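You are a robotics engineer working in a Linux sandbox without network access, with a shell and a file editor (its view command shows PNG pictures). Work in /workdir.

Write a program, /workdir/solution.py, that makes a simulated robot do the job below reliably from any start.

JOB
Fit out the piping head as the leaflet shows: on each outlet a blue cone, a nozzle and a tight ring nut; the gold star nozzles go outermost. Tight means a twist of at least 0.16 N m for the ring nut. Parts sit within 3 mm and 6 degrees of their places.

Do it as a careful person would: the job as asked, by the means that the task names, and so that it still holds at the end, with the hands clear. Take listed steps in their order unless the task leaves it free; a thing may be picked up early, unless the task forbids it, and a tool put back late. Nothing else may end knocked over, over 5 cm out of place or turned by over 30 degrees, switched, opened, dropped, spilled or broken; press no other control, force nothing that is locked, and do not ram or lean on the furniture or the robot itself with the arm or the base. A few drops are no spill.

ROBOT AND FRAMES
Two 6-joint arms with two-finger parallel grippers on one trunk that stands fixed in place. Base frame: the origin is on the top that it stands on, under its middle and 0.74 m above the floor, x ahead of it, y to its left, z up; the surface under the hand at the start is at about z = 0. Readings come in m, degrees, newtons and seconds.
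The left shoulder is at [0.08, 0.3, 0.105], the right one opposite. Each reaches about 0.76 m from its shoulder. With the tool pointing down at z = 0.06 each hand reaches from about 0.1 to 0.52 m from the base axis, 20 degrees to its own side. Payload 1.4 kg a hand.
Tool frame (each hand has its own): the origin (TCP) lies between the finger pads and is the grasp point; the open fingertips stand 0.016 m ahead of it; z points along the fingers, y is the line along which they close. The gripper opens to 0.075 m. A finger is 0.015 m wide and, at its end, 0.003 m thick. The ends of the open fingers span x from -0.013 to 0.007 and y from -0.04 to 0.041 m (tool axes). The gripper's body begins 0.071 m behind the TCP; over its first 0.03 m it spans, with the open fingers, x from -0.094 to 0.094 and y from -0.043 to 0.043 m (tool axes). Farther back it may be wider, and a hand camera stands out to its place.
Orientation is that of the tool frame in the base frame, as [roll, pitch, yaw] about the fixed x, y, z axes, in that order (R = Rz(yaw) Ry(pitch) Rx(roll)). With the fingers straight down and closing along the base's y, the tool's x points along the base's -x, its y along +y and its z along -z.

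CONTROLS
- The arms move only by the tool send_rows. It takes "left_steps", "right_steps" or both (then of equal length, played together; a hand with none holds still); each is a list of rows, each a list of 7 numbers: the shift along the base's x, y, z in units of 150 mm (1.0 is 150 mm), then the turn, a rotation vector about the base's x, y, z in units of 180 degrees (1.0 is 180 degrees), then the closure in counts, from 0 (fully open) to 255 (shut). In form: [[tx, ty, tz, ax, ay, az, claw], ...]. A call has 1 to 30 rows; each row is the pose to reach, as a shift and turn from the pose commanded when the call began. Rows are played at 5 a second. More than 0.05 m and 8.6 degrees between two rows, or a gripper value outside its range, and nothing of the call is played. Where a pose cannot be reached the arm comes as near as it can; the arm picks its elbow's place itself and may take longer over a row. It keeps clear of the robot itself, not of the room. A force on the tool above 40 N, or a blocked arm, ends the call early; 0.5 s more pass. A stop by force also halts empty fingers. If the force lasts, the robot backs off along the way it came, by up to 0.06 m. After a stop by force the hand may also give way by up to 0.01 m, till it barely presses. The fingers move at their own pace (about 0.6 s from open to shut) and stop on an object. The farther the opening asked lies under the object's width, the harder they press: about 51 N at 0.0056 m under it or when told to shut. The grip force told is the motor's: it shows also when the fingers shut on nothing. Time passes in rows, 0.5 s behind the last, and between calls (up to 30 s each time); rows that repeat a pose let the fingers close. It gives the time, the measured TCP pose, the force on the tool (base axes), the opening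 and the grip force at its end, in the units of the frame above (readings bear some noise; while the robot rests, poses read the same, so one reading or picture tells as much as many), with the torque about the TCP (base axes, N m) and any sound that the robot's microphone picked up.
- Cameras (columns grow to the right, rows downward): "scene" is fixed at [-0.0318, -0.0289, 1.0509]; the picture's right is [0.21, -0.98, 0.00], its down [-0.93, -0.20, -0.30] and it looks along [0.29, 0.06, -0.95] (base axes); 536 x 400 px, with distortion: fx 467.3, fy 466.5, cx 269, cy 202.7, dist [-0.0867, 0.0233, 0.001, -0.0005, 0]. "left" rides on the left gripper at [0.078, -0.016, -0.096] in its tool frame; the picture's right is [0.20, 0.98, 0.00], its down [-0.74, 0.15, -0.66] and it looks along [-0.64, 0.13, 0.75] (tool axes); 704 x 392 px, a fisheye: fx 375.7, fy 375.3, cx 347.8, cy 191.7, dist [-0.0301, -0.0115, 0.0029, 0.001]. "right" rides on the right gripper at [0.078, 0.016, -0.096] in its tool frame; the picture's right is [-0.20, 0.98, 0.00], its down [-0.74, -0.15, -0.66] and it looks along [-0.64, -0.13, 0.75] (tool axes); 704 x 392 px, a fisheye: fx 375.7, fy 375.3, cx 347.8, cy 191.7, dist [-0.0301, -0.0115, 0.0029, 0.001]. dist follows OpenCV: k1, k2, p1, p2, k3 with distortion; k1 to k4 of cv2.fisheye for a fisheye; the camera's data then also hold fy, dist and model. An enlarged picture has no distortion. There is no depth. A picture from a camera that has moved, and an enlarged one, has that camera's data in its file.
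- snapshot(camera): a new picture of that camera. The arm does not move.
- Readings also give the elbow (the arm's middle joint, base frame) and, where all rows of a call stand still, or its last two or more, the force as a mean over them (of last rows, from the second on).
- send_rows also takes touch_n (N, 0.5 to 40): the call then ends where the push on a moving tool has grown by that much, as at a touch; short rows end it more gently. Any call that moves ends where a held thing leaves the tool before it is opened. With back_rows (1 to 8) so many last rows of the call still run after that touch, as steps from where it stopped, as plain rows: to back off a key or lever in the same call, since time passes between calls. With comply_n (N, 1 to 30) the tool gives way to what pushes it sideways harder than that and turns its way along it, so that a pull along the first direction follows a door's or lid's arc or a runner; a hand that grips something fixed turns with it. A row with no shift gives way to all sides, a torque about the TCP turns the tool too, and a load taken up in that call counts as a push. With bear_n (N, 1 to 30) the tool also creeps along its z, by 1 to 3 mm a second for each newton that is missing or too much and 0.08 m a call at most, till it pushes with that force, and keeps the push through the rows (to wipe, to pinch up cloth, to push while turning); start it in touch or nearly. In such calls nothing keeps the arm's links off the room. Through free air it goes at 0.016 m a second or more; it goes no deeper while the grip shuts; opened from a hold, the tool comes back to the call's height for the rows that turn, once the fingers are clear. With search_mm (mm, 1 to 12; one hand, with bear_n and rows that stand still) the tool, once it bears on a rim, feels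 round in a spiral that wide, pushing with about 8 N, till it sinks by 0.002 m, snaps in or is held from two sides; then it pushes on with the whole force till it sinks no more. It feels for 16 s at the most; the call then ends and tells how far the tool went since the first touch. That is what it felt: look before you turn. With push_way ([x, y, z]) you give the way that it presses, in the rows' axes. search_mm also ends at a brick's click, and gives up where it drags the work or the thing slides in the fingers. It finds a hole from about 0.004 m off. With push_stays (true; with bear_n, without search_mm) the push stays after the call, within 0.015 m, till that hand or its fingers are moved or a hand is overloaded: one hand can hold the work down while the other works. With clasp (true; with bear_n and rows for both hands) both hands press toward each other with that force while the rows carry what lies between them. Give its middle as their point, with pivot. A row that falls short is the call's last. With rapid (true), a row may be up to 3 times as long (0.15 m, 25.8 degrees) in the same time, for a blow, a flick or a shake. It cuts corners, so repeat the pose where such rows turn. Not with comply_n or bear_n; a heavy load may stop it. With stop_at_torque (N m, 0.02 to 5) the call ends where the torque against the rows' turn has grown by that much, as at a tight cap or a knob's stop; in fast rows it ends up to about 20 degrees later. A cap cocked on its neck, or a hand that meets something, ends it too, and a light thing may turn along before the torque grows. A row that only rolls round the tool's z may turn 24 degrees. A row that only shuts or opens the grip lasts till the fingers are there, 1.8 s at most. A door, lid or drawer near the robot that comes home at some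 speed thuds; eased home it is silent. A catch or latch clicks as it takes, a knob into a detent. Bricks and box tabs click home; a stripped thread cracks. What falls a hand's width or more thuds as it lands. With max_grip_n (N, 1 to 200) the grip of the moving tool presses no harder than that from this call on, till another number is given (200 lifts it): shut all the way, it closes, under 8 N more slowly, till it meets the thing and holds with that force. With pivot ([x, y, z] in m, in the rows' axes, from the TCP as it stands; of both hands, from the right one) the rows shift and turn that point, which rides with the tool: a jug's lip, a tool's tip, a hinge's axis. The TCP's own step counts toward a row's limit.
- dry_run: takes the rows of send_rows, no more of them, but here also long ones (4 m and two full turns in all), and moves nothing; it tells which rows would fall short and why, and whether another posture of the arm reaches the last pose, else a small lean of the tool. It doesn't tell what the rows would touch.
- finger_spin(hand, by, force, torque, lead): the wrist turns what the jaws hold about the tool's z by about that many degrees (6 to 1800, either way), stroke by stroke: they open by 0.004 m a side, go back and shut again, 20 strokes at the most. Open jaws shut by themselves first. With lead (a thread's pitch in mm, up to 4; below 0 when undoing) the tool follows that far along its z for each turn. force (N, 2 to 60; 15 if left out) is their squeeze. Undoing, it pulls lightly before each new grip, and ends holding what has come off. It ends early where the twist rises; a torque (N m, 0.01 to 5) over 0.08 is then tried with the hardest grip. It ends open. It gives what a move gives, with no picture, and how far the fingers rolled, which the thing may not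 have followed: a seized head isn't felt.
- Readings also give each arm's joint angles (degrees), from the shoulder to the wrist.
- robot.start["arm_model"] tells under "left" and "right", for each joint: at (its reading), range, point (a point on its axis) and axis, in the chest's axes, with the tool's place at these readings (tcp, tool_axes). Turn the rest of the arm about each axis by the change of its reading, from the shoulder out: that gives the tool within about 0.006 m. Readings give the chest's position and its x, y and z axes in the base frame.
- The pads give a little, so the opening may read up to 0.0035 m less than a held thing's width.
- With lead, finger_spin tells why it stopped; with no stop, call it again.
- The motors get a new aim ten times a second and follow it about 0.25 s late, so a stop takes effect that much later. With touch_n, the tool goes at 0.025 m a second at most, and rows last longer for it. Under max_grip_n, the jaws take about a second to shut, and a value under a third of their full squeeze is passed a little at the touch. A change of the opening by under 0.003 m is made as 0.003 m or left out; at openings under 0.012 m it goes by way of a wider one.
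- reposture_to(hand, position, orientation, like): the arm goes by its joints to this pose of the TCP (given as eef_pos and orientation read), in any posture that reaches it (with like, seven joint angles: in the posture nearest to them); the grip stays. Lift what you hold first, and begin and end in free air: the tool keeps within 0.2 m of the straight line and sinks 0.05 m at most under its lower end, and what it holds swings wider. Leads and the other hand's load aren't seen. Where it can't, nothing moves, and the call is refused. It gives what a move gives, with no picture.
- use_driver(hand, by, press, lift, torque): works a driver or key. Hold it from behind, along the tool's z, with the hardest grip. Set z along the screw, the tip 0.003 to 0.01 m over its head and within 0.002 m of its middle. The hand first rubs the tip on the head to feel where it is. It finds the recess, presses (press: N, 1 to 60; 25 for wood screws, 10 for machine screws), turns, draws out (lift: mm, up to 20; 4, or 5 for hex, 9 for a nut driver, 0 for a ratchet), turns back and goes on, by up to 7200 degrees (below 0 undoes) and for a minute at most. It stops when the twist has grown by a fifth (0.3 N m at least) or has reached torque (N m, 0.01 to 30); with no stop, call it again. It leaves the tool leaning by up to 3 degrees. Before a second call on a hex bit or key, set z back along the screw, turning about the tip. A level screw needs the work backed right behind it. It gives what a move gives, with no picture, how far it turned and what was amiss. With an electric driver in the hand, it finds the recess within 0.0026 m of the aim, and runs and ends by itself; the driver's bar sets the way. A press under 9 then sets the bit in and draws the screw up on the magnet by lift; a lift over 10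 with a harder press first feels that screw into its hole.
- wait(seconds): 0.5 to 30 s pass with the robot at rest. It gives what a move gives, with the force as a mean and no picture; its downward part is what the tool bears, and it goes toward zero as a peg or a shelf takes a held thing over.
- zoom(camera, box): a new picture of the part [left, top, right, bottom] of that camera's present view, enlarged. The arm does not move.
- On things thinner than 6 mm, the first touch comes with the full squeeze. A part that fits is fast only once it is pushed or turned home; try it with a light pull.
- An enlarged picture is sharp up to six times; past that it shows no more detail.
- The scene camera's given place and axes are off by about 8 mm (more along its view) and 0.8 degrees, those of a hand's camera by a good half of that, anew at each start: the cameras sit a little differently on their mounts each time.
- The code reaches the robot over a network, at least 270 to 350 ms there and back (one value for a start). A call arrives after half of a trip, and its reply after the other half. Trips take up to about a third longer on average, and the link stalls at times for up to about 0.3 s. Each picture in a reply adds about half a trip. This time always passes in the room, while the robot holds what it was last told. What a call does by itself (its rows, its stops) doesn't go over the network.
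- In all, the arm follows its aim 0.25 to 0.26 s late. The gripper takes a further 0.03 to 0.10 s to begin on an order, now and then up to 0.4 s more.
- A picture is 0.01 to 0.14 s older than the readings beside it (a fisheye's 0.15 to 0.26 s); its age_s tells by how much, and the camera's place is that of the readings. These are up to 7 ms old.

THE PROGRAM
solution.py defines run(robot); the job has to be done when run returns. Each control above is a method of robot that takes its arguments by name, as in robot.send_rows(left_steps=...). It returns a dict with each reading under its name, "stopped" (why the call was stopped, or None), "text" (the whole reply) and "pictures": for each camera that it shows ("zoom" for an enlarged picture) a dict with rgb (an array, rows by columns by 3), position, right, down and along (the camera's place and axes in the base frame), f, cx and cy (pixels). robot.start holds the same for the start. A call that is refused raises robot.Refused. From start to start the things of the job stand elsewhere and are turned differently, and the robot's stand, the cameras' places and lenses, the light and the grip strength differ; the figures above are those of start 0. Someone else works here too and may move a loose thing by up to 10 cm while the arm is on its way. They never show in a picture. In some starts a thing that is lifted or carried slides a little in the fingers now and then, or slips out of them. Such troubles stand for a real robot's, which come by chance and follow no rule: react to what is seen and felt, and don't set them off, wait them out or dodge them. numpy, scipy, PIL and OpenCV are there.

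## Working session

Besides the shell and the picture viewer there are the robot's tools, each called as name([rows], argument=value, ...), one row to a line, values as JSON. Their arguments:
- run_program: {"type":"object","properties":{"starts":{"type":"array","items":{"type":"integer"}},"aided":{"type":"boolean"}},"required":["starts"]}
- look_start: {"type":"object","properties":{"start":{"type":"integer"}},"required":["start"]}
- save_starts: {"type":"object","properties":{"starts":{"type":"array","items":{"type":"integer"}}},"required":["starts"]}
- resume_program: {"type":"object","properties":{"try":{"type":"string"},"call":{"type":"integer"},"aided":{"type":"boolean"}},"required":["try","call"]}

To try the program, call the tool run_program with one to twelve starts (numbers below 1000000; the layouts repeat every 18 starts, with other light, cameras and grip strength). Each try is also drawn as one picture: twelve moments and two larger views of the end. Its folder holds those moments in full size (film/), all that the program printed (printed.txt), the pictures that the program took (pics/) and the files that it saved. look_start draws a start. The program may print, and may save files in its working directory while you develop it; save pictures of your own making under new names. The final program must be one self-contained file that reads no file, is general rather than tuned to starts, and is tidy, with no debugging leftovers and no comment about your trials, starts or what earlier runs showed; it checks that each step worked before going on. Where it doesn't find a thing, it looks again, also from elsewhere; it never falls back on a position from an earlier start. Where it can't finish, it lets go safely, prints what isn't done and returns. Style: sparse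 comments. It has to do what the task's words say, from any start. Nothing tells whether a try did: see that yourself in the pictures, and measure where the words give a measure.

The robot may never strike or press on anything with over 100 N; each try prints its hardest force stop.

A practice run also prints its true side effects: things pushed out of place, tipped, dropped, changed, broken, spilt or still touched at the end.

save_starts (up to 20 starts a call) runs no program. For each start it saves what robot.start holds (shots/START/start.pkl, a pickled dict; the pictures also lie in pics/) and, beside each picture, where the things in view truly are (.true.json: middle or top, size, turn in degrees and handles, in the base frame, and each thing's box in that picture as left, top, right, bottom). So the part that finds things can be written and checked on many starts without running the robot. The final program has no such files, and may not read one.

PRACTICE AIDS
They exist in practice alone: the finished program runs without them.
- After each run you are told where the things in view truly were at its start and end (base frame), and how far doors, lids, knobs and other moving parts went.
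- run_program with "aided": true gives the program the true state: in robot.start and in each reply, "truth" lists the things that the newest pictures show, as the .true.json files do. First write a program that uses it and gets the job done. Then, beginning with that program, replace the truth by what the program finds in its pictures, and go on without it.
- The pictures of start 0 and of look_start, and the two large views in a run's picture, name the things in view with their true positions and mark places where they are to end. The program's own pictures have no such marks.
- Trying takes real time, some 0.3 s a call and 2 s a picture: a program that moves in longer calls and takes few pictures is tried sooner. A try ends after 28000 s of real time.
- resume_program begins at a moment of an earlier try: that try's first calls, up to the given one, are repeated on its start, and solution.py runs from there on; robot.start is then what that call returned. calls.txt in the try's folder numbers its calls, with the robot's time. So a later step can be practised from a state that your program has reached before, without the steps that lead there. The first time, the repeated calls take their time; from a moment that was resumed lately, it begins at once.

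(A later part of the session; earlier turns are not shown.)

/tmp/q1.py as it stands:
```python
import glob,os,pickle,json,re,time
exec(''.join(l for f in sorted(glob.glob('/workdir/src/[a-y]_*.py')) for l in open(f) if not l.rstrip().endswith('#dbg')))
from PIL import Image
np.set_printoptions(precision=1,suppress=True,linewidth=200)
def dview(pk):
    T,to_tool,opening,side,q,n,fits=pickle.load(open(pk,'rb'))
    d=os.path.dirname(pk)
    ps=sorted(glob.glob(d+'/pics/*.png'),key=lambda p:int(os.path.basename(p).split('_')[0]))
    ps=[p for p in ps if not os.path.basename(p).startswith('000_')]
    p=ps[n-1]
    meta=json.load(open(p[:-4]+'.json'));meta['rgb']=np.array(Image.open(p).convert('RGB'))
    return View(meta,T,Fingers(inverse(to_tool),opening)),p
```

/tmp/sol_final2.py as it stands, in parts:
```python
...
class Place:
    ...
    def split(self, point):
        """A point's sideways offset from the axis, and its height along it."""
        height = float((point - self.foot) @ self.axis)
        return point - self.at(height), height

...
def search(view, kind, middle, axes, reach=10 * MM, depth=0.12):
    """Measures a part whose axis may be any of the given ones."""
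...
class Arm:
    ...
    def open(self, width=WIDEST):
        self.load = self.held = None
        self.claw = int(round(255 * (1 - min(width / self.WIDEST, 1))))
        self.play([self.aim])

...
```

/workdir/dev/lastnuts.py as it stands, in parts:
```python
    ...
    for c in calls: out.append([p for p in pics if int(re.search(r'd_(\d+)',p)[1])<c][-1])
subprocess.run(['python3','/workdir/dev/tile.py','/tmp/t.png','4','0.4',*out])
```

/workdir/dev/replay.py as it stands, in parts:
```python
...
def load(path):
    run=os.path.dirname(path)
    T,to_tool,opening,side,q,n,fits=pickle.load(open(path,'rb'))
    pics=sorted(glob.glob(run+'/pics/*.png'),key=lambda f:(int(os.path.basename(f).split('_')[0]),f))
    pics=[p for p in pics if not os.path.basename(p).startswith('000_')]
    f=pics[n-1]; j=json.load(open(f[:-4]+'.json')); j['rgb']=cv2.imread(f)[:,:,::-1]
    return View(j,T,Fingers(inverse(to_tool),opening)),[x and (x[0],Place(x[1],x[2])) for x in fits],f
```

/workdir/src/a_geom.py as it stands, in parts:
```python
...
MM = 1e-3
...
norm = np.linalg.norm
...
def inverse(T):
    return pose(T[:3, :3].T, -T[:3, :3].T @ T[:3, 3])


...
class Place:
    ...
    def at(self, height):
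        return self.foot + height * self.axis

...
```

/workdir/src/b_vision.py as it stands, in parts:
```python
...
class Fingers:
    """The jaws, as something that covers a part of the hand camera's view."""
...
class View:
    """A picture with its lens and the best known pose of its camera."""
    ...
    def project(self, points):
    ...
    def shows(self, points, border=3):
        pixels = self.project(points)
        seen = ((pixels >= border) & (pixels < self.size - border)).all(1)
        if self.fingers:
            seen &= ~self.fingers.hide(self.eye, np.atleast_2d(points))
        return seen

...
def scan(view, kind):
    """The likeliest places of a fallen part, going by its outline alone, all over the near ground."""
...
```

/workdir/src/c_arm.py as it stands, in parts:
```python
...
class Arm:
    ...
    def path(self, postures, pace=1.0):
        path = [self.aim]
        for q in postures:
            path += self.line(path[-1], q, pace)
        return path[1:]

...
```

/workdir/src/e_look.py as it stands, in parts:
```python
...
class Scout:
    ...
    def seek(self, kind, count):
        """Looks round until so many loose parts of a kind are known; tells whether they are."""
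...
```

run_program(starts=[1021,1013,1054,1009,1012,1014,1016,1019], aided=true)

```text
start 1021: the program ran to its end; ended at 2302 s after 1187 calls; force stops 0; side effects: head nut is still touched; picture: runs/034_start1021/film.png
truly, at the start (base frame, m): piping head middle [0.263, 0.073, 0.036], turned -90.0 degrees; blue cone middle [0.287, 0.419, 0.027], turned 91.0 degrees; star nozzle middle [0.48, 0.285, 0.035], turned 68.0 degrees; blue cone middle [0.228, 0.404, 0.027], turned -117.0 degrees; plain nozzle middle [0.383, -0.089, 0.035], turned -63.0 degrees; blue cone middle [0.173, -0.104, 0.015], turned 98.0 degrees; plain nozzle middle [0.43, 0.274, 0.035], turned -5.0 degrees; blue cone middle [0.254, -0.279, 0.027], turned -152.0 degrees; star nozzle middle [0.478, -0.06, 0.035], turned -106.0 degrees; ring nut middle [0.462, 0.373, 0.021], turned 131.0 degrees; ring nut middle [0.345, 0.283, 0.021], turned -127.0 degrees; ring nut middle [0.349, 0.117, 0.021], turned 168.0 degrees; ring nut middle [0.364, -0.306, 0.021], turned -28.0 degrees; piping head leaflet middle [0.624, 0.026, 0.133], turned -90.0 degrees; nozzle board middle [0.338, 0.073, 0.011], turned -90.0 degrees
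truly, at the end (base frame, m): piping head middle [0.263, 0.073, 0.036], turned -90.0 degrees; star nozzle middle [0.265, 0.178, 0.086], turned -96.0 degrees; blue cone middle [0.264, 0.178, 0.065], turned 136.0 degrees; ring nut middle [0.462, 0.373, 0.021], turned 131.0 degrees; ring nut middle [0.345, 0.282, 0.021], turned -127.0 degrees; ring nut middle [0.354, 0.124, 0.021], turned 161.0 degrees; ring nut middle [0.364, -0.306, 0.021], turned -28.0 degrees; nozzle board middle [0.338, 0.073, 0.011], turned -90.0 degrees; piping head leaflet middle [0.624, 0.026, 0.133], turned -90.0 degrees
Setback: practice drop cone
Setback: practice drop plain
Setback: practice drop plain
Setback: a star is not where it was seen
Setback: practice drop star
Setback: the right arm stopped: stopped in row 2 (right hand): the held thing left the tool; the commanded pose is now the measured one
Setback: the right arm stopped: stopped in row 2 (right hand): the held thing left the tool; the commanded pose is now the measured one
Setback: the right arm stopped: stopped in row 2 (right hand): the held thing left the tool; the commanded pose is now the measured one
Setback: the left arm stopped: stopped in row 2 (left hand): the held thing left the tool; the commanded pose is now the measured one
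Setback: the left arm stopped: stopped in row 12 (left hand): the held thing left the tool; the commanded pose is now the measured one
Setback: the right arm stopped: stopped in row 9 (right hand): the held thing left the tool; the commanded pose is now the measured one
Setback: the right hand did not get down to the star
Setback: a star is not where it was seen
Setback: a cone no longer sits on its outlet
], rapid=True)
    ~~~~~~~~~^^^^^^^^^^^^^^^^^^^^^^^^^^^^^^^^^^^^^^^^^^^^^^^^^^^^^^^^^^^^^^^^^^^
  File "solution.py", line 816, in play
    self.state = self.robot.send_rows(**{self.side + "_steps": self.rows(rows)}, **options)
                 ~~~~~~~~~~~~~~~~~~~~^^^^^^^^^^^^^^^^^^^^^^^^^^^^^^^^^^^^^^^^^^^^^^^^^^^^^^
  File "solution.py", line 2188, in call
    if _S["t"] - _S.setdefault("t0", self.start.get("time", 0)) > CAP: raise RuntimeError("dev time cap")
                                                                       ^^^^^^^^^^^^^^^^^^^^^^^^^^^^^^^^^^
RuntimeError: dev time cap

start 1013: the program ran to its end; ended at 1175 s after 648 calls; force stops 0; side effects: none; picture: runs/034_start1013/film.png
truly, at the start (base frame, m): piping head middle [0.219, -0.095, 0.036], turned 113.0 degrees; blue cone middle [0.189, 0.115, 0.027], turned 60.0 degrees; star nozzle middle [0.419, -0.038, 0.035], turned 175.0 degrees; blue cone middle [0.194, 0.203, 0.027], turned 95.0 degrees; plain nozzle middle [0.37, -0.103, 0.035], turned 165.0 degrees; blue cone middle [0.308, -0.302, 0.027], turned 64.0 degrees; plain nozzle middle [0.455, -0.133, 0.035], turned -71.0 degrees; blue cone middle [0.253, -0.351, 0.027], turned 149.0 degrees; star nozzle middle [0.45, 0.076, 0.035], turned 76.0 degrees; ring nut middle [0.416, 0.263, 0.021],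 turned -68.0 degrees; ring nut middle [0.381, 0.094, 0.021], turned 5.0 degrees; ring nut middle [0.45, -0.204, 0.021], turned -27.0 degrees; ring nut middle [0.412, -0.464, 0.021], turned 39.0 degrees; nozzle board middle [0.335, -0.118, 0.011], turned -90.0 degrees; piping head leaflet middle [0.611, -0.109, 0.133], turned -90.0 degrees
truly, at the end (base frame, m): piping head middle [0.219, -0.095, 0.036], turned 113.0 degrees; blue cone middle [0.205, -0.063, 0.065], turned 43.0 degrees; star nozzle middle [0.262, -0.191, 0.086], turned 21.0 degrees; blue cone middle [0.177, 0.001, 0.065], turned 40.0 degrees; plain nozzle middle [0.206, -0.063, 0.086], turned 132.0 degrees; blue cone middle [0.261, -0.191, 0.065], turned -8.0 degrees; plain nozzle middle [0.234, -0.127, 0.086], turned -47.0 degrees; blue cone middle [0.233, -0.127, 0.065], turned -124.0 degrees; star nozzle middle [0.177, 0.001, 0.086], turned 36.0 degrees; ring nut middle [0.416, 0.263, 0.021], turned -68.0 degrees; ring nut middle [0.381, 0.094, 0.021], turned 5.0 degrees; ring nut middle [0.452, -0.204, 0.021], turned -27.0 degrees; ring nut middle [0.412, -0.464, 0.021], turned 39.0 degrees
Setback: practice drop cone
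Setback: a cone is not where it was seen
Setback: practice drop plain
Setback: practice drop plain
Setback: practice drop star
Setback: a plain is not where it was seen
Setback: practice drop nut
Not done: outlet 1 from the left lacks: ring nut; outlet 2 from the left lacks: ring nut; outlet 3 from the left lacks: ring nut; outlet 4 from the left lacks: ring nut

start 1054: the program ran to its end; ended at 1439 s after 784 calls; force stops 0; side effects: none; picture: runs/034_start1054/film.png
truly, at the start (base frame, m): piping head middle [0.184, 0.049, 0.036], turned 82.0 degrees; blue cone middle [0.221, 0.27, 0.027], turned -45.0 degrees; star nozzle middle [0.37, 0.097, 0.035], turned 104.0 degrees; blue cone middle [0.176, 0.387, 0.027], turned 162.0 degrees; plain nozzle middle [0.321, 0.114, 0.035], turned 91.0 degrees; blue cone middle [0.293, 0.018, 0.027], turned -158.0 degrees; plain nozzle middle [0.385, -0.14, 0.035], turned 102.0 degrees; blue cone middle [0.258, -0.261, 0.027], turned -69.0 degrees; star nozzle middle [0.462, 0.272, 0.035], turned 104.0 degrees; ring nut middle [0.313, 0.389, 0.021], turned -22.0 degrees; ring nut middle [0.323, 0.267, 0.021], turned -134.0 degrees; ring nut middle [0.313, -0.099, 0.021], turned -107.0 degrees; ring nut middle [0.422, -0.235, 0.021], turned -21.0 degrees; nozzle board middle [0.326, 0.071, 0.011], turned -88.0 degrees; piping head leaflet middle [0.614, 0.065, 0.133], turned -92.0 degrees
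truly, at the end (base frame, m): piping head middle [0.184, 0.049, 0.036], turned 82.0 degrees; blue cone middle [0.199, 0.153, 0.065], turned -103.0 degrees; star nozzle middle [0.169, -0.054, 0.086], turned -85.0 degrees; blue cone middle [0.189, 0.084, 0.065], turned 52.0 degrees; plain nozzle middle [0.189, 0.084, 0.086], turned -104.0 degrees; blue cone middle [0.179, 0.015, 0.065], turned 12.0 degrees; plain nozzle middle [0.179, 0.016, 0.086], turned 42.0 degrees; blue cone middle [0.169, -0.054, 0.065], turned 65.0 degrees; star nozzle middle [0.2, 0.153, 0.086], turned 73.0 degrees; ring nut middle [0.313, 0.389, 0.021], turned -22.0 degrees; ring nut middle [0.323, 0.267, 0.021], turned -134.0 degrees; ring nut middle [0.267, -0.022, 0.021], turned -94.0 degrees; ring nut middle [0.422, -0.235, 0.021], turned -21.0 degrees
Setback: practice drop cone
Setback: a cone lies otherwise than it seemed
Setback: practice drop plain
Setback: practice drop plain
Setback: practice drop star
Setback: the right arm stopped: stopped in row 2 (right hand): the held thing left the tool; the commanded pose is now the measured one
Setback: a cone no longer sits on its outlet
Setback: practice drop nut
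Not done: outlet 1 from the left lacks: ring nut; outlet 2 from the left lacks: ring nut; outlet 3 from the left lacks: ring nut; outlet 4 from the left lacks: ring nut

start 1009: the program ran to its end; ended at 1538 s after 773 calls; force stops 0; side effects: none; picture: runs/034_start1009/film.png
truly, at the start (base frame, m): piping head middle [0.216, -0.049, 0.036], turned -90.0 degrees; blue cone middle [0.238, 0.311, 0.027], turned -151.0 degrees; star nozzle middle [0.352, 0.012, 0.035], turned 24.0 degrees; blue cone middle [0.159, 0.169, 0.027], turned -127.0 degrees; plain nozzle middle [0.416, -0.107, 0.035], turned 54.0 degrees; blue cone middle [0.222, -0.292, 0.027], turned 56.0 degrees; plain nozzle middle [0.358, 0.146, 0.035], turned -4.0 degrees; blue cone middle [0.127, -0.175, 0.015], turned -16.0 degrees; star nozzle middle [0.417, -0.03, 0.035], turned 50.0 degrees; ring nut middle [0.396, 0.211, 0.021], turned 35.0 degrees; ring nut middle [0.416, 0.069, 0.021], turned 15.0 degrees; ring nut middle [0.32, -0.133, 0.021], turned -161.0 degrees; ring nut middle [0.273, -0.42, 0.021], turned 175.0 degrees; nozzle board middle [0.291, -0.049, 0.011], turned -90.0 degrees; piping head leaflet middle [0.567, 0.003, 0.133], turned -88.0 degrees
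truly, at the end (base frame, m): piping head middle [0.216, -0.049, 0.036], turned -90.0 degrees; blue cone middle [0.215, 0.055, 0.065], turned 127.0 degrees; star nozzle middle [0.214, 0.055, 0.086], turned -52.0 degrees; blue cone middle [0.216, -0.085, 0.065], turned 150.0 degrees; plain nozzle middle [0.216, -0.086, 0.086], turned -141.0 degrees; blue cone middle [0.216, -0.014, 0.065], turned -109.0 degrees; plain nozzle middle [0.215, -0.014, 0.086], turned 41.0 degrees; blue cone middle [0.216, -0.154, 0.065], turned 163.0 degrees; star nozzle middle [0.216, -0.153, 0.086], turned 64.0 degrees; ring nut middle [0.396, 0.211, 0.021], turned 35.0 degrees; ring nut middle [0.416, 0.069, 0.021], turned 15.0 degrees; ring nut middle [0.309, -0.113, 0.021], turned -157.0 degrees; ring nut middle [0.273, -0.42, 0.021], turned 175.0 degrees
Setback: a cone is not where it was seen
Setback: practice drop cone
Setback: the left hand missed the cone
Setback: a cone lies otherwise than it seemed
Setback: a cone is not where it was seen
Setback: practice drop star
Setback: practice drop plain
Setback: practice drop plain
Setback: practice drop nut
Not done: outlet 1 from the left lacks: ring nut; outlet 2 from the left lacks: ring nut; outlet 3 from the left lacks: ring nut; outlet 4 from the left lacks: ring nut

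start 1012: the program ran to its end; ended at 1650 s after 890 calls; force stops 0; side effects: none; picture: runs/034_start1012/film.png
truly, at the start (base frame, m): piping head middle [0.226, 0.101, 0.036], turned -90.0 degrees; star nozzle middle [0.367, 0.048, 0.035], turned -178.0 degrees; plain nozzle middle [0.393, -0.084, 0.035], turned -28.0 degrees; blue cone middle [0.153, 0.025, 0.027], turned 15.0 degrees; plain nozzle middle [0.398, 0.287, 0.035], turned -9.0 degrees; blue cone middle [0.251, -0.206, 0.027], turned -108.0 degrees; star nozzle middle [0.425, 0.235, 0.035], turned 124.0 degrees; ring nut middle [0.369, 0.384, 0.021], turned -80.0 degrees; ring nut middle [0.349, 0.178, 0.021], turned 39.0 degrees; ring nut middle [0.315, 0.013, 0.021], turned -3.0 degrees; ring nut middle [0.343, -0.3, 0.017], turned -33.0 degrees; nozzle board middle [0.301, 0.101, 0.011], turned -90.0 degrees; piping head leaflet middle [0.565, 0.08, 0.133], turned -90.0 degrees
truly, at the end (base frame, m): piping head middle [0.226, 0.101, 0.036], turned -90.0 degrees; star nozzle middle [0.226, -0.005, 0.086], turned -77.0 degrees; plain nozzle middle [0.225, 0.137, 0.086], turned -79.0 degrees; blue cone middle [0.225, 0.065, 0.065], turned 60.0 degrees; plain nozzle middle [0.225, 0.066, 0.086], turned -82.0 degrees; blue cone middle [0.226, -0.004, 0.065], turned -150.0 degrees; star nozzle middle [0.226, 0.206, 0.086], turned 139.0 degrees; ring nut middle [0.369, 0.384, 0.021], turned -80.0 degrees; ring nut middle [0.349, 0.178, 0.021], turned 39.0 degrees; ring nut middle [0.321, 0.01, 0.021], turned -3.0 degrees; ring nut middle [0.343, -0.3, 0.017], turned -33.0 degrees
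Setback: practice drop cone
Setback: a cone is not where it was seen
Setback: practice drop star
Setback: the left hand did not get down to the star
Setback: practice drop plain
Setback: practice drop plain
Setback: the left arm stopped: stopped in row 2 (left hand): the held thing left the tool; the commanded pose is now the measured one
Setback: a plain is not where it was seen
Setback: the right arm stopped: stopped in row 2 (right hand): the held thing left the tool; the commanded pose is now the measured one
Setback: practice drop nut
Not done: outlet 1 from the left lacks: ring nut; outlet 2 from the left lacks: ring nut; outlet 3 from the left lacks: ring nut; outlet 4 from the left lacks: ring nut

start 1014: the program ran to its end; ended at 1619 s after 807 calls; force stops 0; side effects: none; picture: runs/034_start1014/film.png
truly, at the start (base frame, m): piping head middle [0.172, 0.011, 0.034], turned 103.0 degrees; blue cone middle [0.269, 0.296, 0.027], turned -16.0 degrees; star nozzle middle [0.333, 0.031, 0.035], turned -173.0 degrees; blue cone middle [0.14, 0.21, 0.013], turned -116.0 degrees; plain nozzle middle [0.482, 0.066, 0.035], turned 149.0 degrees; blue cone middle [0.299, -0.091, 0.027], turned 146.0 degrees; plain nozzle middle [0.479, 0.009, 0.035], turned 40.0 degrees; blue cone middle [0.286, -0.149, 0.027], turned -177.0 degrees; star nozzle middle [0.325, 0.155, 0.035], turned -107.0 degrees; ring nut middle [0.334, 0.354, 0.021], turned -148.0 degrees; ring nut middle [0.39, 0.09, 0.021], turned 105.0 degrees; ring nut middle [0.417, -0.09, 0.021], turned 147.0 degrees; ring nut middle [0.417, -0.306, 0.021], turned 11.0 degrees; nozzle board middle [0.335, -0.007, 0.011], turned -91.0 degrees; piping head leaflet middle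 [0.615, 0.03, 0.133], turned -90.0 degrees
truly, at the end (base frame, m): piping head middle [0.171, 0.01, 0.034], turned 103.0 degrees; blue cone middle [0.16, 0.044, 0.062], turned -113.0 degrees; star nozzle middle [0.189, -0.093, 0.087], turned 168.0 degrees; plain nozzle middle [0.477, 0.117, 0.022], turned 97.0 degrees; plain nozzle middle [0.172, -0.025, 0.084], turned -171.0 degrees; star nozzle middle [0.141, 0.113, 0.08], turned 147.0 degrees; ring nut middle [0.334, 0.354, 0.021], turned -148.0 degrees; ring nut middle [0.334, 0.059, 0.021], turned 98.0 degrees; ring nut middle [0.418, -0.09, 0.021], turned 147.0 degrees; ring nut middle [0.418, -0.306, 0.021], turned 11.0 degrees
Setback: practice drop cone
Setback: a cone is not where it was seen
Setback: practice drop star
Setback: the left arm stopped: stopped in row 7 (left hand): the held thing left the tool; the commanded pose is now the measured one
Setback: practice drop plain
Setback: practice drop nut
Not done: outlet 1 from the left lacks: ring nut; outlet 2 from the left lacks: plain nozzle, ring nut; outlet 3 from the left lacks: ring nut; outlet 4 from the left lacks: ring nut

start 1016: the program ran to its end; ended at 2279 s after 1126 calls; force stops 0; side effects: none; picture: runs/034_start1016/film.png
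truly, at the start (base frame, m): piping head middle [0.254, -0.013, 0.036], turned -88.0 degrees; blue cone middle [0.287, 0.288, 0.027], turned -164.0 degrees; star nozzle middle [0.357, 0.055, 0.035], turned 14.0 degrees; blue cone middle [0.171, -0.123, 0.015], turned 138.0 degrees; plain nozzle middle [0.394, -0.187, 0.035], turned -16.0 degrees; blue cone middle [0.272, -0.227, 0.027], turned -88.0 degrees; plain nozzle middle [0.466, 0.074, 0.035], turned 165.0 degrees; blue cone middle [0.13, -0.125, 0.014], turned 151.0 degrees; star nozzle middle [0.478, -0.034, 0.035], turned 177.0 degrees; ring nut middle [0.367, 0.369, 0.021], turned 118.0 degrees; ring nut middle [0.322, 0.205, 0.021], turned 173.0 degrees; ring nut middle [0.37, -0.056, 0.021], turned -50.0 degrees; ring nut middle [0.402, -0.287, 0.021], turned -13.0 degrees; nozzle board middle [0.329, -0.01, 0.011], turned -88.0 degrees; piping head leaflet middle [0.61, -0.009, 0.133], turned -89.0 degrees
truly, at the end (base frame, m): piping head middle [0.254, -0.013, 0.036], turned -88.0 degrees; blue cone middle [0.249, 0.092, 0.065], turned 140.0 degrees; star nozzle middle [0.249, 0.091, 0.086], turned 99.0 degrees; plain nozzle middle [0.252, 0.024, 0.086], turned 95.0 degrees; plain nozzle middle [0.255, -0.049, 0.086], turned 175.0 degrees; star nozzle middle [0.259, -0.119, 0.086], turned 156.0 degrees; ring nut middle [0.367, 0.369, 0.021], turned 118.0 degrees; ring nut middle [0.322, 0.205, 0.021], turned 173.0 degrees; ring nut middle [0.366, -0.049, 0.021], turned -54.0 degrees; ring nut middle [0.402, -0.287, 0.021], turned -13.0 degrees
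Setback: practice drop cone
Setback: practice drop star
Setback: practice drop plain
Setback: a plain is not where it was seen
Setback: the left arm stopped: stopped in row 2 (left hand): the held thing left the tool; the commanded pose is now the measured one
Setback: practice drop plain
Setback: the left hand did not get down to the plain
Setback: the left arm stopped: stopped in row 2 (left hand): the held thing left the tool; the commanded pose is now the measured one
Setback: the right hand did not get down to the plain
Setback: the left arm stopped: stopped in row 2 (left hand): the held thing left the tool; the commanded pose is now the measured one
Setback: a plain lies otherwise than it seemed
Setback: a plain lies otherwise than it seemed
Setback: no way to grasp a plain was found
Setback: no way to grasp a plain was found
Setback: the right hand did not get down to the plain
Setback: no way to grasp a plain was found
Setback: the right hand did not get down to the plain
Setback: no way to grasp a plain was found
Setback: practice drop nut
Not done: outlet 1 from the left lacks: ring nut; outlet 2 from the left lacks: ring nut; outlet 3 from the left lacks: ring nut; outlet 4 from the left lacks: ring nut

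start 1019: the program ran to its end; ended at 1413 s after 702 calls; force stops 0; side effects: none; picture: runs/034_start1019/film.png
truly, at the start (base frame, m): piping head middle [0.26, -0.02, 0.036], turned -90.0 degrees; blue cone middle [0.154, 0.314, 0.013], turned 29.0 degrees; star nozzle middle [0.468, 0.148, 0.035], turned -107.0 degrees; blue cone middle [0.166, 0.184, 0.015], turned -13.0 degrees; plain nozzle middle [0.337, -0.086, 0.035], turned 13.0 degrees; blue cone middle [0.271, -0.347, 0.027], turned -68.0 degrees; plain nozzle middle [0.389, -0.026, 0.035], turned 36.0 degrees; blue cone middle [0.187, -0.053, 0.027], turned 166.0 degrees; star nozzle middle [0.451, 0.076, 0.035], turned 90.0 degrees; ring nut middle [0.311, 0.329, 0.021], turned -163.0 degrees; ring nut middle [0.47, -0.068, 0.021], turned 88.0 degrees; ring nut middle [0.472, -0.229, 0.021], turned 150.0 degrees; ring nut middle [0.349, -0.379, 0.021], turned -49.0 degrees; nozzle board middle [0.335, -0.02, 0.011], turned -90.0 degrees; piping head leaflet middle [0.615, -0.02, 0.133], turned -90.0 degrees
truly, at the end (base frame, m): piping head middle [0.26, -0.02, 0.036], turned -90.0 degrees; star nozzle middle [0.259, -0.126, 0.086], turned -78.0 degrees; plain nozzle middle [0.261, 0.016, 0.086], turned 28.0 degrees; plain nozzle middle [0.378, 0.038, 0.023], turned 167.0 degrees; star nozzle middle [0.259, 0.085, 0.086], turned 87.0 degrees; ring nut middle [0.311, 0.329, 0.021], turned -163.0 degrees; ring nut middle [0.47, -0.068, 0.021], turned 88.0 degrees; ring nut middle [0.472, -0.229, 0.021], turned 150.0 degrees; ring nut middle [0.365, -0.326, 0.021], turned -39.0 degrees
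Setback: practice drop cone
Setback: a cone is not where it was seen
Setback: practice drop plain
Setback: practice drop star
Setback: practice drop nut
Not done: outlet 1 from the left lacks: ring nut; outlet 2 from the left lacks: ring nut; outlet 3 from the left lacks: blue cone, plain nozzle, ring nut; outlet 4 from the left lacks: ring nut
```

```bash
cd /workdir && cp /tmp/sol_final2.py solution.py && cat > dev/lying.py <<'E'
import re,glob,sys
for d in sorted(glob.glob(f'/workdir/runs/{sys.argv[1]}_start*')):
    L=open(d+'/log.txt').read().split('\n')
    for i,l in enumerate(L):
        m=re.search(r'STEP (plain|star) \[(.*?)\] ([\d.]+)',l)
        if m and float(m[3])>60:
            plan=None;res=None;see=None;servo=None
            for k in L[i+1:]:
                if 'STEP' in k: break
                if ' plan ' in k and res is None: plan=' '.join(k.split('] ',1)[1].split()[1:4])
                if ' see ' in k and res is None: see=k.split(' see ')[1].split(']')[0]
                if res is None and ('  grip' in k or 'SETBACK' in k): res=k[:20]+k[20:].replace('the held thing left the tool','LEFT')[:60]
            print(d[-4:],plan,'|',see,'|',res)
E
python3 dev/lying.py 034
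```

```text
1009 right lean -54.0 | plain 0.72 1.0 0.67 [277.9 -19.6  24.9 | [572 1116s]   grip 0.68 0.71 change [0.6 0.9 0.4] 1.82 w 23.0
1009 right lean -102.0 | star 0.65 1.0 0.56 [336.7 -15.5  22.5 | [614 1202s]   grip 0.67 0.8 change [ 3.5  0.1 -2. ] 3.45 w 28.5
1009 left lean -54.0 | star 0.69 1.0 0.58 [ 391.5 -167.4   24.5 | [651 1276s]   grip 0.69 0.62 change [ 2.8 -1.2 -0.9] 0.93 w 23.0
1009 right lean 108.0 | plain 0.59 1.0 0.56 [360.7 -42.8  21.9 | [691 1361s]   grip 0.54 0.97 change [ 0.4  0.8 -1.2] 1.7 w 22.1
1009 left lean -54.0 | plain 0.79 1.0 0.75 [303.1  31.1  23.2 | [721 1433s]   grip 0.7 0.68 change [ 1.6  1.7 -0.5] 1.06 w 22.4
1012 right lean -54.0 | star 0.68 1.0 0.6 [363.7 -20.5  21.8 | [612 1108s]   grip 0.69 0.61 change [-1.7 -0.2  0.2] 0.62 w 22.6
1012 left lean -54.0 | plain 0.65 1.0 0.6 [373.2  24.7  21.6 | [648 1192s] SETBACK the left arm stopped: stopped in row 2 (left hand): LEFT; th
1012 left lean 72.0 | plain 0.72 1.0 0.65 [370.3  19.8  23.2 | [682 1258s]   grip 0.63 0.96 change [-0.7 -0.4  1.1] 1.76 w 21.7
1012 left lean 138.0 | plain 0.46 1.0 0.41 [435.  242.7  20.1 | [762 1405s]   grip 0.43 0.94 change [-0.  -0.4 -0.5] 1.68 w 23.5
1012 right lean -54.0 | plain 0.78 1.0 0.75 [312.  -60.5  23.2 | [798 1485s] SETBACK the right arm stopped: stopped in row 2 (right hand): LEFT; 
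1012 right lean -54.0 | plain 0.78 1.0 0.73 [352.  -55.8  21.9 | [828 1542s]   grip 0.74 0.71 change [-0.6  1.3 -1.2] 0.39 w 23.2
1013 right lean -96.0 | star 0.71 1.0 0.56 [353.7 -90.6  22.5 | [487 875s]   grip 0.71 0.58 change [ 1.3  0.  -1.1] 1.0 w 23.4
1013 right lean -48.0 | star 0.67 1.0 0.5 [ 223.1 -463.4   25.  | [520 926s]   grip 0.62 0.69 change [ 0.9  1.1 -1.2] 2.04 w 23.4
1013 left lean 72.0 | plain 0.72 1.0 0.61 [299.9 -19.8  22.4 | [560 1005s]   grip 0.64 0.97 change [-1.4  1.4  0.5] 0.66 w 21.9
1014 right lean 102.0 | star 0.54 1.0 0.48 [290.1  74.1  23.6 | [654 1321s]   grip 0.55 0.97 change [-0.6  1.2 -0.3] 1.8 w 22.8
1014 left lean -54.0 | star 0.63 1.0 0.58 [289.3 -30.2  23.9 | [690 1389s]   grip 0.59 0.62 change [-0.7 -1.   0.2] 3.47 w 22.8
1014 right lean 72.0 | plain 0.68 1.0 0.53 [357.    1.2  21.9 | [728 1474s]   grip 0.66 0.97 change [-1.7  0.5  0.8] 2.05 w 21.5
1016 left lean -54.0 | plain 0.83 1.0 0.78 [ 411.6 -108.3   22.3 | [608 1122s] SETBACK the left arm stopped: stopped in row 2 (left hand): LEFT; th
1016 right lean 72.0 | star 0.63 1.0 0.51 [341.2  18.8  24.1 | [643 1202s]   grip 0.63 0.97 change [-2.7  0.6 -1.9] 1.62 w 22.9
1016 right lean 108.0 | plain 0.58 1.0 0.53 [ 404.2 -112.3   22.4 | [720 1350s]   grip 0.57 0.98 change [0.8 0.9 0.4] 0.75 w 21.5
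1016 left lean -54.0 | plain 0.79 1.0 0.72 [ 350.7 -105.5   24.7 | [751 1408s]   grip 0.79 0.68 change [0.8 1.7 0.3] 0.2 w 22.9
1016 left lean -60.0 | plain 0.81 1.0 0.76 [321.4 -78.   23.6 | [780 1492s] SETBACK the left hand did not get down to the plain
1016 left lean -60.0 | plain 0.8 1.0 0.76 [321.  -76.7  26.8 | [803 1542s] SETBACK the left arm stopped: stopped in row 2 (left hand): LEFT; th
1016 right lean 132.0 | plain 0.47 1.0 0.45 [321.1 -89.1  23.2 | [827 1605s] SETBACK the right hand did not get down to the plain
1016 left lean -54.0 | plain 0.79 1.0 0.71 [320.1 -90.1  25.  | [853 1665s] SETBACK the left arm stopped: stopped in row 2 (left hand): LEFT; th
1016 right lean 150.0 | plain 0.51 1.0 0.42 [324.2 -93.   22.9 | [878 1731s] SETBACK a plain lies otherwise than it seemed
1016 right lean 102.0 | plain 0.66 1.0 0.64 [318.  -92.9  24.2 | [890 1762s] SETBACK a plain lies otherwise than it seemed
1016 None | None | [892 1768s] SETBACK no way to grasp a plain was found
1016 None | None | [906 1802s] SETBACK no way to grasp a plain was found
1016 right lean 144.0 | plain 0.53 1.0 0.5 [318.2 -91.9  23.8 | [944 1908s] SETBACK the right hand did not get down to the plain
1016 None | None | [950 1916s] SETBACK no way to grasp a plain was found
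1016 right lean 144.0 | plain 0.49 1.0 0.48 [318.3 -91.5  23.5 | [985 2002s] SETBACK the right hand did not get down to the plain
1016 None | None | [991 2010s] SETBACK no way to grasp a plain was found
1016 left lean -72.0 | plain 0.82 1.0 0.75 [318.6 -93.7  25.  | [1027 2094s]   grip 0.84 0.64 change [-0.   1.1  1.5] 2.09 w 22.6
1019 left lean -72.0 | star 0.65 1.0 0.61 [346.  117.2  24.5 | [617 1266s]   grip 0.66 0.59 change [ 0.8 -0.6 -0.8] 0.49 w 23.5
1021 left lean 108.0 | plain 0.61 1.0 0.56 [392.7 195.9  22.4 | [482 880s]   grip 0.58 0.98 change [0.  0.4 0.2] 0.16 w 21.8
1021 right lean -54.0 | plain 0.82 1.0 0.79 [352.3  14.9  26.  | [513 941s] SETBACK the right arm stopped: stopped in row 2 (right hand): LEFT; t
1021 right lean -54.0 | plain 0.82 1.0 0.78 [354.3  20.6  24.9 | [552 1025s] SETBACK the right arm stopped: stopped in row 2 (right hand): LEFT; 
1021 right lean -54.0 | plain 0.79 1.0 0.72 [354.3  29.   24.4 | [583 1095s] SETBACK the right arm stopped: stopped in row 2 (right hand): LEFT; 
1021 right lean -90.0 | plain 0.81 1.0 0.73 [349.9  34.6  22.2 | [615 1159s]   grip 0.84 0.64 change [ 0.2  0.  -0.8] 1.73 w 23.8
1021 left lean -54.0 | plain 0.84 1.0 0.79 [ 360.6 -202.3   26.  | [650 1226s] SETBACK the left arm stopped: stopped in row 2 (left hand): LEFT; th
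1021 left lean -54.0 | plain 0.79 1.0 0.76 [ 367.  -214.3   24.2 | [680 1303s]   grip 0.8 0.6 change [-3.8 -0.8  4.1] 0.57 w 19.8
1021 left lean 66.0 | plain 0.65 1.0 0.59 [415.3 -26.6  19.5 | [754 1449s]   grip 0.6 0.96 change [ 0.8  1.4 -0.8] 2.1 w 21.4
1021 left lean 132.0 | star 0.54 1.0 0.5 [470.7 287.5  22.9 | [847 1617s]   grip 0.45 0.95 change [-1.1 -0.4  0.7] 1.98 w 23.6
1021 right lean -54.0 | star 0.66 1.0 0.61 [369.2  51.2  24.1 | [877 1676s]   grip 0.64 0.59 change [ 2.4 -2.2 -0.7] 0.68 w 23.2
1021 right lean -102.0 | star 0.67 1.0 0.55 [326.6  98.9  24.9 | [918 1774s] SETBACK the right hand did not get down to the star
1021 left lean -102.0 | star 0.66 1.0 0.62 [325.9 103.3  26.6 | [949 1837s]   grip 0.71 0.58 change [2.5 3.  1.5] 1.38 w 23.2
1021 right lean 102.0 | None | [969 1883s] SETBACK a star is not where it was seen
1021 left lean -48.0 | star 0.63 1.0 0.54 [238.  407.9  23.9 | [995 1926s]   grip 0.56 0.62 change [ 1.   1.3 -0.2] 0.17 w 22.4
1054 right lean -54.0 | plain 0.8 1.0 0.77 [283.8  31.9  25.4 | [410 750s]   grip 0.72 0.7 change [ 0.9  0.3 -0.3] 0.6 w 23.3
1054 left lean 66.0 | plain 0.67 1.0 0.62 [359.6 -41.3  20.5 | [452 835s]   grip 0.58 0.95 change [-0.   0.9 -0.4] 1.04 w 21.6
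1054 right lean -54.0 | star 0.73 1.0 0.7 [307.1 -48.5  23.8 | [524 954s]   grip 0.67 0.63 change [ 1.7 -0.1 -1.2] 1.16 w 23.2
1054 right lean -96.0 | star 0.73 1.0 0.58 [317.7  27.3  24.3 | [589 1080s]   grip 0.73 0.81 change [1.5 0.1 0.2] 1.12 w 28.3
1054 right lean 54.0 | star 0.58 1.0 0.37 [ 208.  -275.3   21.  | [622 1149s]   grip 0.61 0.92 change [1.2 0.7 0.5] 0.14 w 22.0
```

```bash
cd /workdir; for s in 1019 1014; do echo == $s; grep -E "  new|STEP|SETBACK|DROP|confirm 0.[5-9]" runs/034_start$s/log.txt | cut -c1-130 | head -42; done; echo == 1021;  grep -E "  new|STEP|SETBACK|DROP" runs/034_start1021/log.txt | cut -c1-130 | tail -26
```

```text
== 1019
[44 71s] STEP cone [186.8 -49.6  29.5] 0.94 to 2
[65 122s] DROP cone at [226.8 -37.3 128.9]
[67 130s] SETBACK practice drop cone
[131 291s]   confirm 0.5 1.0 0.45 [ 274.7 -342.    21.3] True
[138 304s]   confirm 0.58 1.0 0.48 [24.1 53.6 17.6] True
[139 304s]   confirm 0.72 1.0 0.57 [141.5 317.1  15. ] True
[161 356s]   confirm 0.5 1.0 0.44 [ 274.6 -345.9   21.2] True
[168 370s]   confirm 0.66 1.0 0.63 [147.  319.3  16.7] True
[181 394s]   confirm 0.65 1.0 0.58 [148.3 318.3  17.9] True
[213 490s]   confirm 0.73 0.66 0.69 [148.6 320.1  17.8] True
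[273 651s] STEP cone [ 276.8 -342.5   27.1] 0.0 to 3
[305 713s] STEP cone [162.  189.8  14.7] 0.0 to 1
[312 730s] SETBACK a cone is not where it was seen
[320 739s]   new cone [108.1 120.7  16. ] [ 0. -0.  1.] 0.61
[320 739s] STEP cone [108.1 120.7  16. ] 1.57 to 1
[356 803s] STEP cone [147.  319.4  14.3] 108.44 to 0
[391 865s] STEP cone [219.  326.   26.4] 109.97 to 0
[421 930s] STEP cone [217.7 327.1  28.2] 54.07 to 0
[459 996s] STEP plain [389.1 -17.3  34.5] 0.0 to 1
[482 1037s] DROP plain at [339.   20.5 136.8]
[484 1045s] SETBACK practice drop plain
[487 1049s] STEP plain [338.3 -78.4  34.7] 0.0 to 1
[528 1108s] STEP star [462.4 155.9  33.8] 0.0 to 0
[548 1145s] DROP star at [383.8 104.1 103.8]
[550 1153s] SETBACK practice drop star
[557 1163s]   confirm 0.53 0.13 0.4 [631.7 143.7 -48.7] False
[559 1163s]   new star [346.8 118.4  25.8] [-0.9  0.3 -0.2] 0.48
[559 1163s] STEP star [447.4  84.   33.5] 0.0 to 0
[598 1227s] STEP star [347.  118.2  25.7] 100.1 to 3
[631 1294s] STEP star [214.3 334.2  34.6] 0.0 to 3
[674 1360s] STEP nut [ 354.5 -373.7   21.2] 0.0 to 3
[696 1398s] DROP nut at [ 366.5 -321.9  106.5]
[698 1405s] SETBACK practice drop nut
== 1014
[44 71s] STEP cone [ 286.  -152.9   26.8] 0.0 to 3
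[64 117s] DROP cone at [ 274.4 -132.2  110.4]
[66 125s] SETBACK practice drop cone
[81 145s]   confirm 0.66 0.75 0.58 [ 359.1 -128.5   26.5] True
[81 145s]   new cone [ 359.1 -128.5   26.5] [-0.7  0.7 -0.4] 0.66
[81 145s] STEP cone [301.6 -94.   26.8] 0.0 to 2
[87 166s] SETBACK a cone is not where it was seen
[93 176s]   confirm 0.5 1.0 0.45 [ 274.1 -156.1   21.2] True
[94 176s]   confirm 0.67 1.0 0.65 [ 356.9 -124.9   26.8] True
[95 176s]   new cone [ 274.7 -156.3   27. ] [ 0. -0.  1.] 0.74
[95 176s] STEP cone [ 274.7 -156.3   27. ] 0.88 to 3
[129 239s] STEP cone [277.8 290.5  26.6] 0.0 to 1
[166 306s] STEP cone [ 358.6 -128.9   26.2] 110.65 to 2
[199 381s] STEP cone [343.2 224.2  27. ] 54.18 to 2
[236 449s] STEP cone [150.1 207.3  17.2] 106.92 to 0
[269 529s] STEP cone [244.5 330.9  29.9] 53.24 to 0
[303 590s] STEP star [332.5 149.2  34.2] 0.0 to 0
[323 624s] DROP star at [252.7  91.2 135.2]
[325 632s] SETBACK practice drop star
[333 649s]   confirm 0.51 1.0 0.44 [288.6  74.   24.4] True
[335 649s]   new star [288.6  74.   24.4] [ 0.9 -0.3 -0.2] 0.51
[335 649s] STEP star [336.2  23.3  34. ] 0.0 to 3
[374 716s] STEP plain [485.   53.1  34.5] 0.0 to 1
[398 761s] SETBACK the left arm stopped: stopped in row 7 (left hand): the held thing left the tool; the commanded pose is now the
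[407 779s]   confirm 0.5 1.0 0.34 [287.2  74.9  24.8] False
[413 796s]   confirm 0.52 1.0 0.28 [290.8  73.5  22.6] False
[445 872s]   confirm 0.59 1.0 0.12 [ 221.5 -132.     8.9] True
[551 1088s]   confirm 0.5 1.0 0.32 [289.2  73.7  26.7] False
[574 1128s]   confirm 0.51 0.85 0.32 [289.9  74.   23.1] False
[586 1157s]   confirm 0.53 1.0 0.09 [109.1 132.3 -21.1] True
[587 1157s]   confirm 0.61 1.0 0.12 [164.9 149.4  15.2] True
[601 1185s] STEP plain [485.3  -2.7  31.3] 5.1 to 2
[624 1232s] DROP plain at [325.6  29.2 122.5]
[626 1240s] SETBACK practice drop plain
[634 1259s]   confirm 0.58 1.0 0.49 [356.2   0.4  23.3] True
[636 1259s]   new plain [356.2   0.4  23.3] [ 0.6 -0.8 -0.2] 0.58
[636 1259s] STEP star [288.8  73.5  24.5] 100.81 to 0
[668 1346s] STEP star [286.9 -31.5  24.1] 99.83 to 0
[710 1424s] STEP plain [356.7   1.2  23.4] 102.13 to 2
[744 1502s] STEP plain [ 309.6 -354.8   34.6] 0.0 to 2
[779 1560s] STEP nut [395.9  80.6  20.6] 0.0 to 0
[801 1602s] DROP nut at [337.1  52.  133. ]
== 1021
[650 1226s] SETBACK the left arm stopped: stopped in row 2 (left hand): the held thing left the tool; the commanded pose is now th
[660 1247s]   new plain [ 363.7 -211.6   18.7] [-0.6  0.8 -0.2] 0.64
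[660 1247s] STEP plain [ 363.7 -211.6   18.7] 100.66 to 2
[690 1328s] SETBACK the left arm stopped: stopped in row 12 (left hand): the held thing left the tool; the commanded pose is now t
[699 1340s]   new plain [378.9 164.7  29.8] [-0.  0.  1.] 0.62
[699 1340s] STEP plain [378.9 164.7  29.8] 1.65 to 1
[733 1404s] STEP plain [416.  -26.6  21.4] 101.48 to 2
[766 1473s] STEP plain [ 239.3 -168.    35.2] 0.0 to 2
[824 1569s] STEP star [471.7 289.2  22.4] 100.35 to 0
[860 1641s] STEP star [369.7  51.6  24.5] 99.46 to 0
[887 1704s] SETBACK the right arm stopped: stopped in row 9 (right hand): the held thing left the tool; the commanded pose is now 
[898 1722s]   new star [325.2 103.5  25.9] [-0.5  0.8 -0.1] 0.55
[898 1722s] STEP star [325.2 103.5  25.9] 93.24 to 0
[904 1756s]   new holder [251.6 -92.9   3.3] [0.1 0.  1. ] 0.59
[918 1774s] SETBACK the right hand did not get down to the star
[924 1782s] STEP star [325.4 101.   26.6] 92.73 to 0
[930 1813s]   new star [ 280.  -115.4   16.7] [ 1.   0.1 -0.1] 0.58
[962 1859s] STEP star [ 280.4 -115.6   16.7] 98.55 to 0
[969 1883s] SETBACK a star is not where it was seen
[975 1893s] STEP star [236.4 408.4  24.1] 99.77 to 0
[1006 1966s] SETBACK a cone no longer sits on its outlet
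[1055 2068s]   new cone [ 18.5 132.1  10.9] [ 0.8 -0.5 -0.4] 0.55
[1055 2068s] STEP cone [ 18.5 132.1  10.9] 110.53 to 0
[1086 2139s] STEP cone [ 235.5 -169.3   31.1] 55.48 to 0
[1135 2218s] STEP star [232.1 409.4  34.3] 0.0 to 0
[1175 2280s] STEP nut [352.3 282.9  20.9] 0.0 to 0
```

```bash
cd /workdir && cat > /tmp/q5.py <<'E'
exec(open('/tmp/q1.py').read())
p0=np.array([.482,.112,.022]);out=[]
for pk in sorted(glob.glob('/workdir/runs/034_start1014/d_*seek.pkl')):
    c=int(pk[-13:-9])
    if not 398<c<602: continue
    v,p=None,None
    T,to_tool,opening,side,q,n,fits=pickle.load(open(pk,'rb'))
    ps=[p for p in sorted(glob.glob(os.path.dirname(pk)+'/pics/*.png'),key=lambda p:int(os.path.basename(p).split('_')[0])) if not os.path.basename(p).startswith('000_')]
    while 'zoom' in ps[n-1]: n-=1
    meta=json.load(open(ps[n-1][:-4]+'.json'));meta['rgb']=np.array(Image.open(ps[n-1]).convert('RGB'))
    v=View(meta,T,Fingers(inverse(to_tool),opening))
    if v.shows(p0[None],15)[0] and norm(p0-v.eye)<.4:
        u=v.project(p0)[0];pl=scan(v,'plain')
        print(c,round(norm(p0-v.eye),2),[(p.at(.0225)/MM).round() for p in pl])
        im=cv2.resize(cv2.getRectSubPix(v.rgb[:,:,::-1].copy(),(130,130),tuple(u)),None,fx=2.4,fy=2.4);cv2.putText(im,str(c),(3,20),0,.7,(0,0,255),2);out.append(im)
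while len(out)%5: out.append(out[0]*0)
cv2.imwrite('/tmp/t.png',np.vstack([np.hstack(out[i:i+5]) for i in range(0,len(out),5)]))
E
python3 /tmp/q5.py; grep confirm runs/034_start1014/log.txt | awk -F'[' '{split($3,a," "); if (a[1]>440 && a[2]>80 && a[2]<140) print}'
```

```text
408 0.37 [array([ 245., -244.,    6.]), array([288.,  72.,  28.]), array([403.,  84.,   7.])]
422 0.33 [array([ 627., -164.,    5.]), array([572., 130.,  18.]), array([ 599., -186.,   23.])]
434 0.38 [array([433.,  84.,   9.]), array([184., -63.,  26.]), array([428., -95.,   8.])]
459 0.29 [array([291.,  74.,  28.]), array([588.,  20.,  27.]), array([582., 145.,   8.])]
515 0.28 [array([409., 111.,   8.]), array([612., -36.,  18.]), array([642.,  56.,  26.])]
553 0.31 [array([287.,  77.,  18.]), array([ 433., -121.,   16.]), array([142., -44.,  28.])]
[432 851s]   confirm 0.17 0.99 0.12 [462.9  88.8 -23.5] True
[459 902s]   confirm 0.21 0.84 0.08 [569.2 137.8  19.1] True
[501 993s]   confirm 0.13 1.0 0.09 [630.4 119.6 -13.4] True
```

View /tmp/t.png

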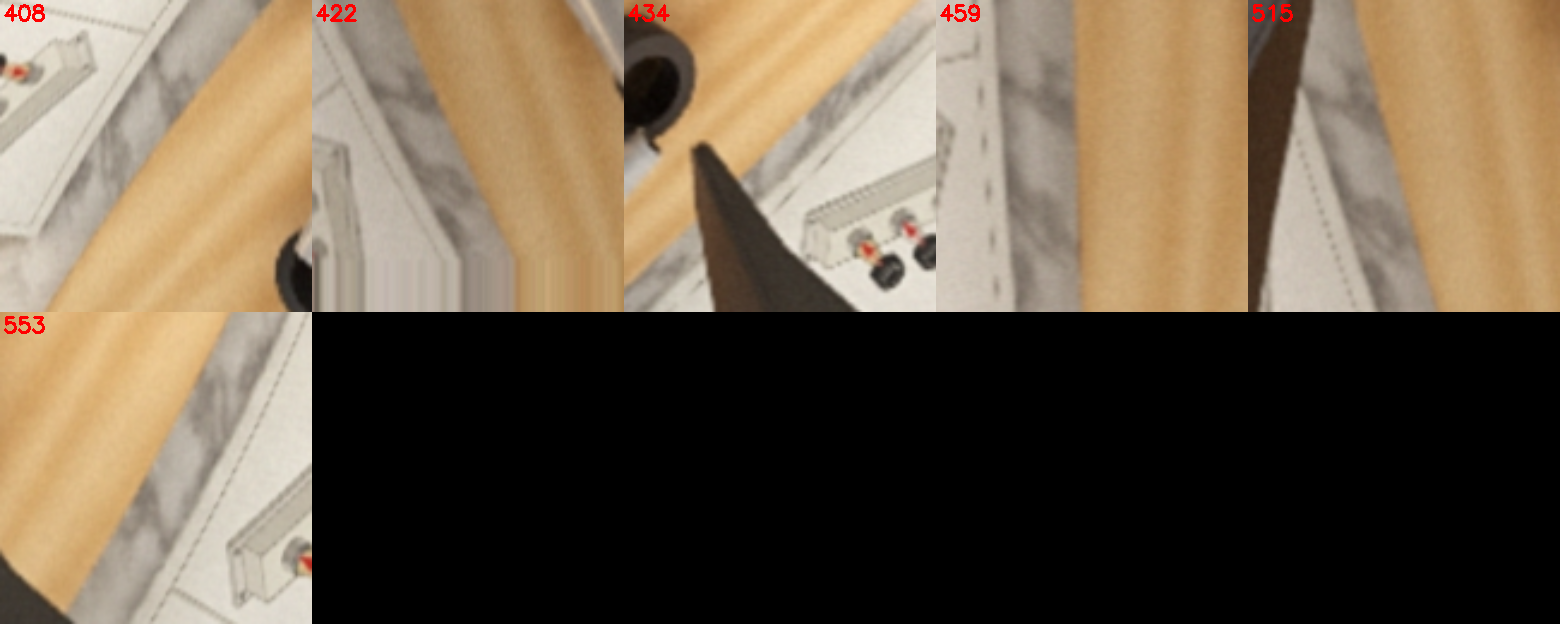

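```bash
cd /workdir && sed -e 's/p0=np.array(\[.482,.112,.022\])/p0=np.array([.41,.085,.025])/' -e 's/;pl=scan(v,.plain.)/;pl=[]/' /tmp/q5.py > /tmp/q6.py && python3 /tmp/q6.py >/dev/null; grep confirm runs/034_start1014/log.txt | awk -F'[' '{split($3,a," "); if (a[1]>380 && a[1]<450 && a[2]>50 && a[2]<125) print}'; sed -n '/^\[779/,$p' runs/034_start1014/log.txt | grep -v "servo\|route" | cut -c1-140
```

```text
[408 779s]   confirm 0.17 1.0 0.11 [402.9  77.4  15.3] True
[415 796s]   confirm 0.19 1.0 0.13 [425.2  86.7  -6.1] False
[513 1015s]   confirm 0.18 1.0 0.11 [411.7 110.2  14. ] True
[580 1147s]   confirm 0.23 1.0 0.09 [388.1  73.1  10. ] True
[779 1560s]   see plain 0.78 1.0 0.7 [174.  -28.   87.1] [-1.6 -1.3 -0.1] [-7.2  0.  56.8]
[779 1560s]   seated [-2.  -1.8 -0.2] 0.53 0.42
[779 1560s] STEP nut [395.9  80.6  20.6] 0.0 to 0
[779 1560s] plan left lean 12.0 pick 0.97 mount 1.52 detour inf [-31.9  28.9  74.3  67.3  -1.9  -1. ]
[786 1579s]   see nut 0.49 1.0 0.36 [396.4  79.6  20.5] [ 0.5 -1.  -0.1] [ 1.4  0.3 57.3]
[790 1585s]   see nut 0.5 1.0 0.41 [396.8  80.4  20.2] [ 0.6  0.2 -0.5] [ 1.3  0.3 57.3]
[799 1599s]   grip 0.5 0.93 change [ 0.1  0.8 -0.3] 0.22 w 42.2
[801 1602s] DROP nut at [337.1  52.  133. ]
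[803 1610s] SETBACK practice drop nut
[806 1614s] NUT [ 417.4 -100.1   21. ] 0.0
[806 1614s] NUT [ 410.5 -315.7   21.1] 0.0
[806 1614s] NUT [345.6 345.4  20.8] 0.0
[807 1619s] real 2011.76 cpu 361.88 pics 249
```

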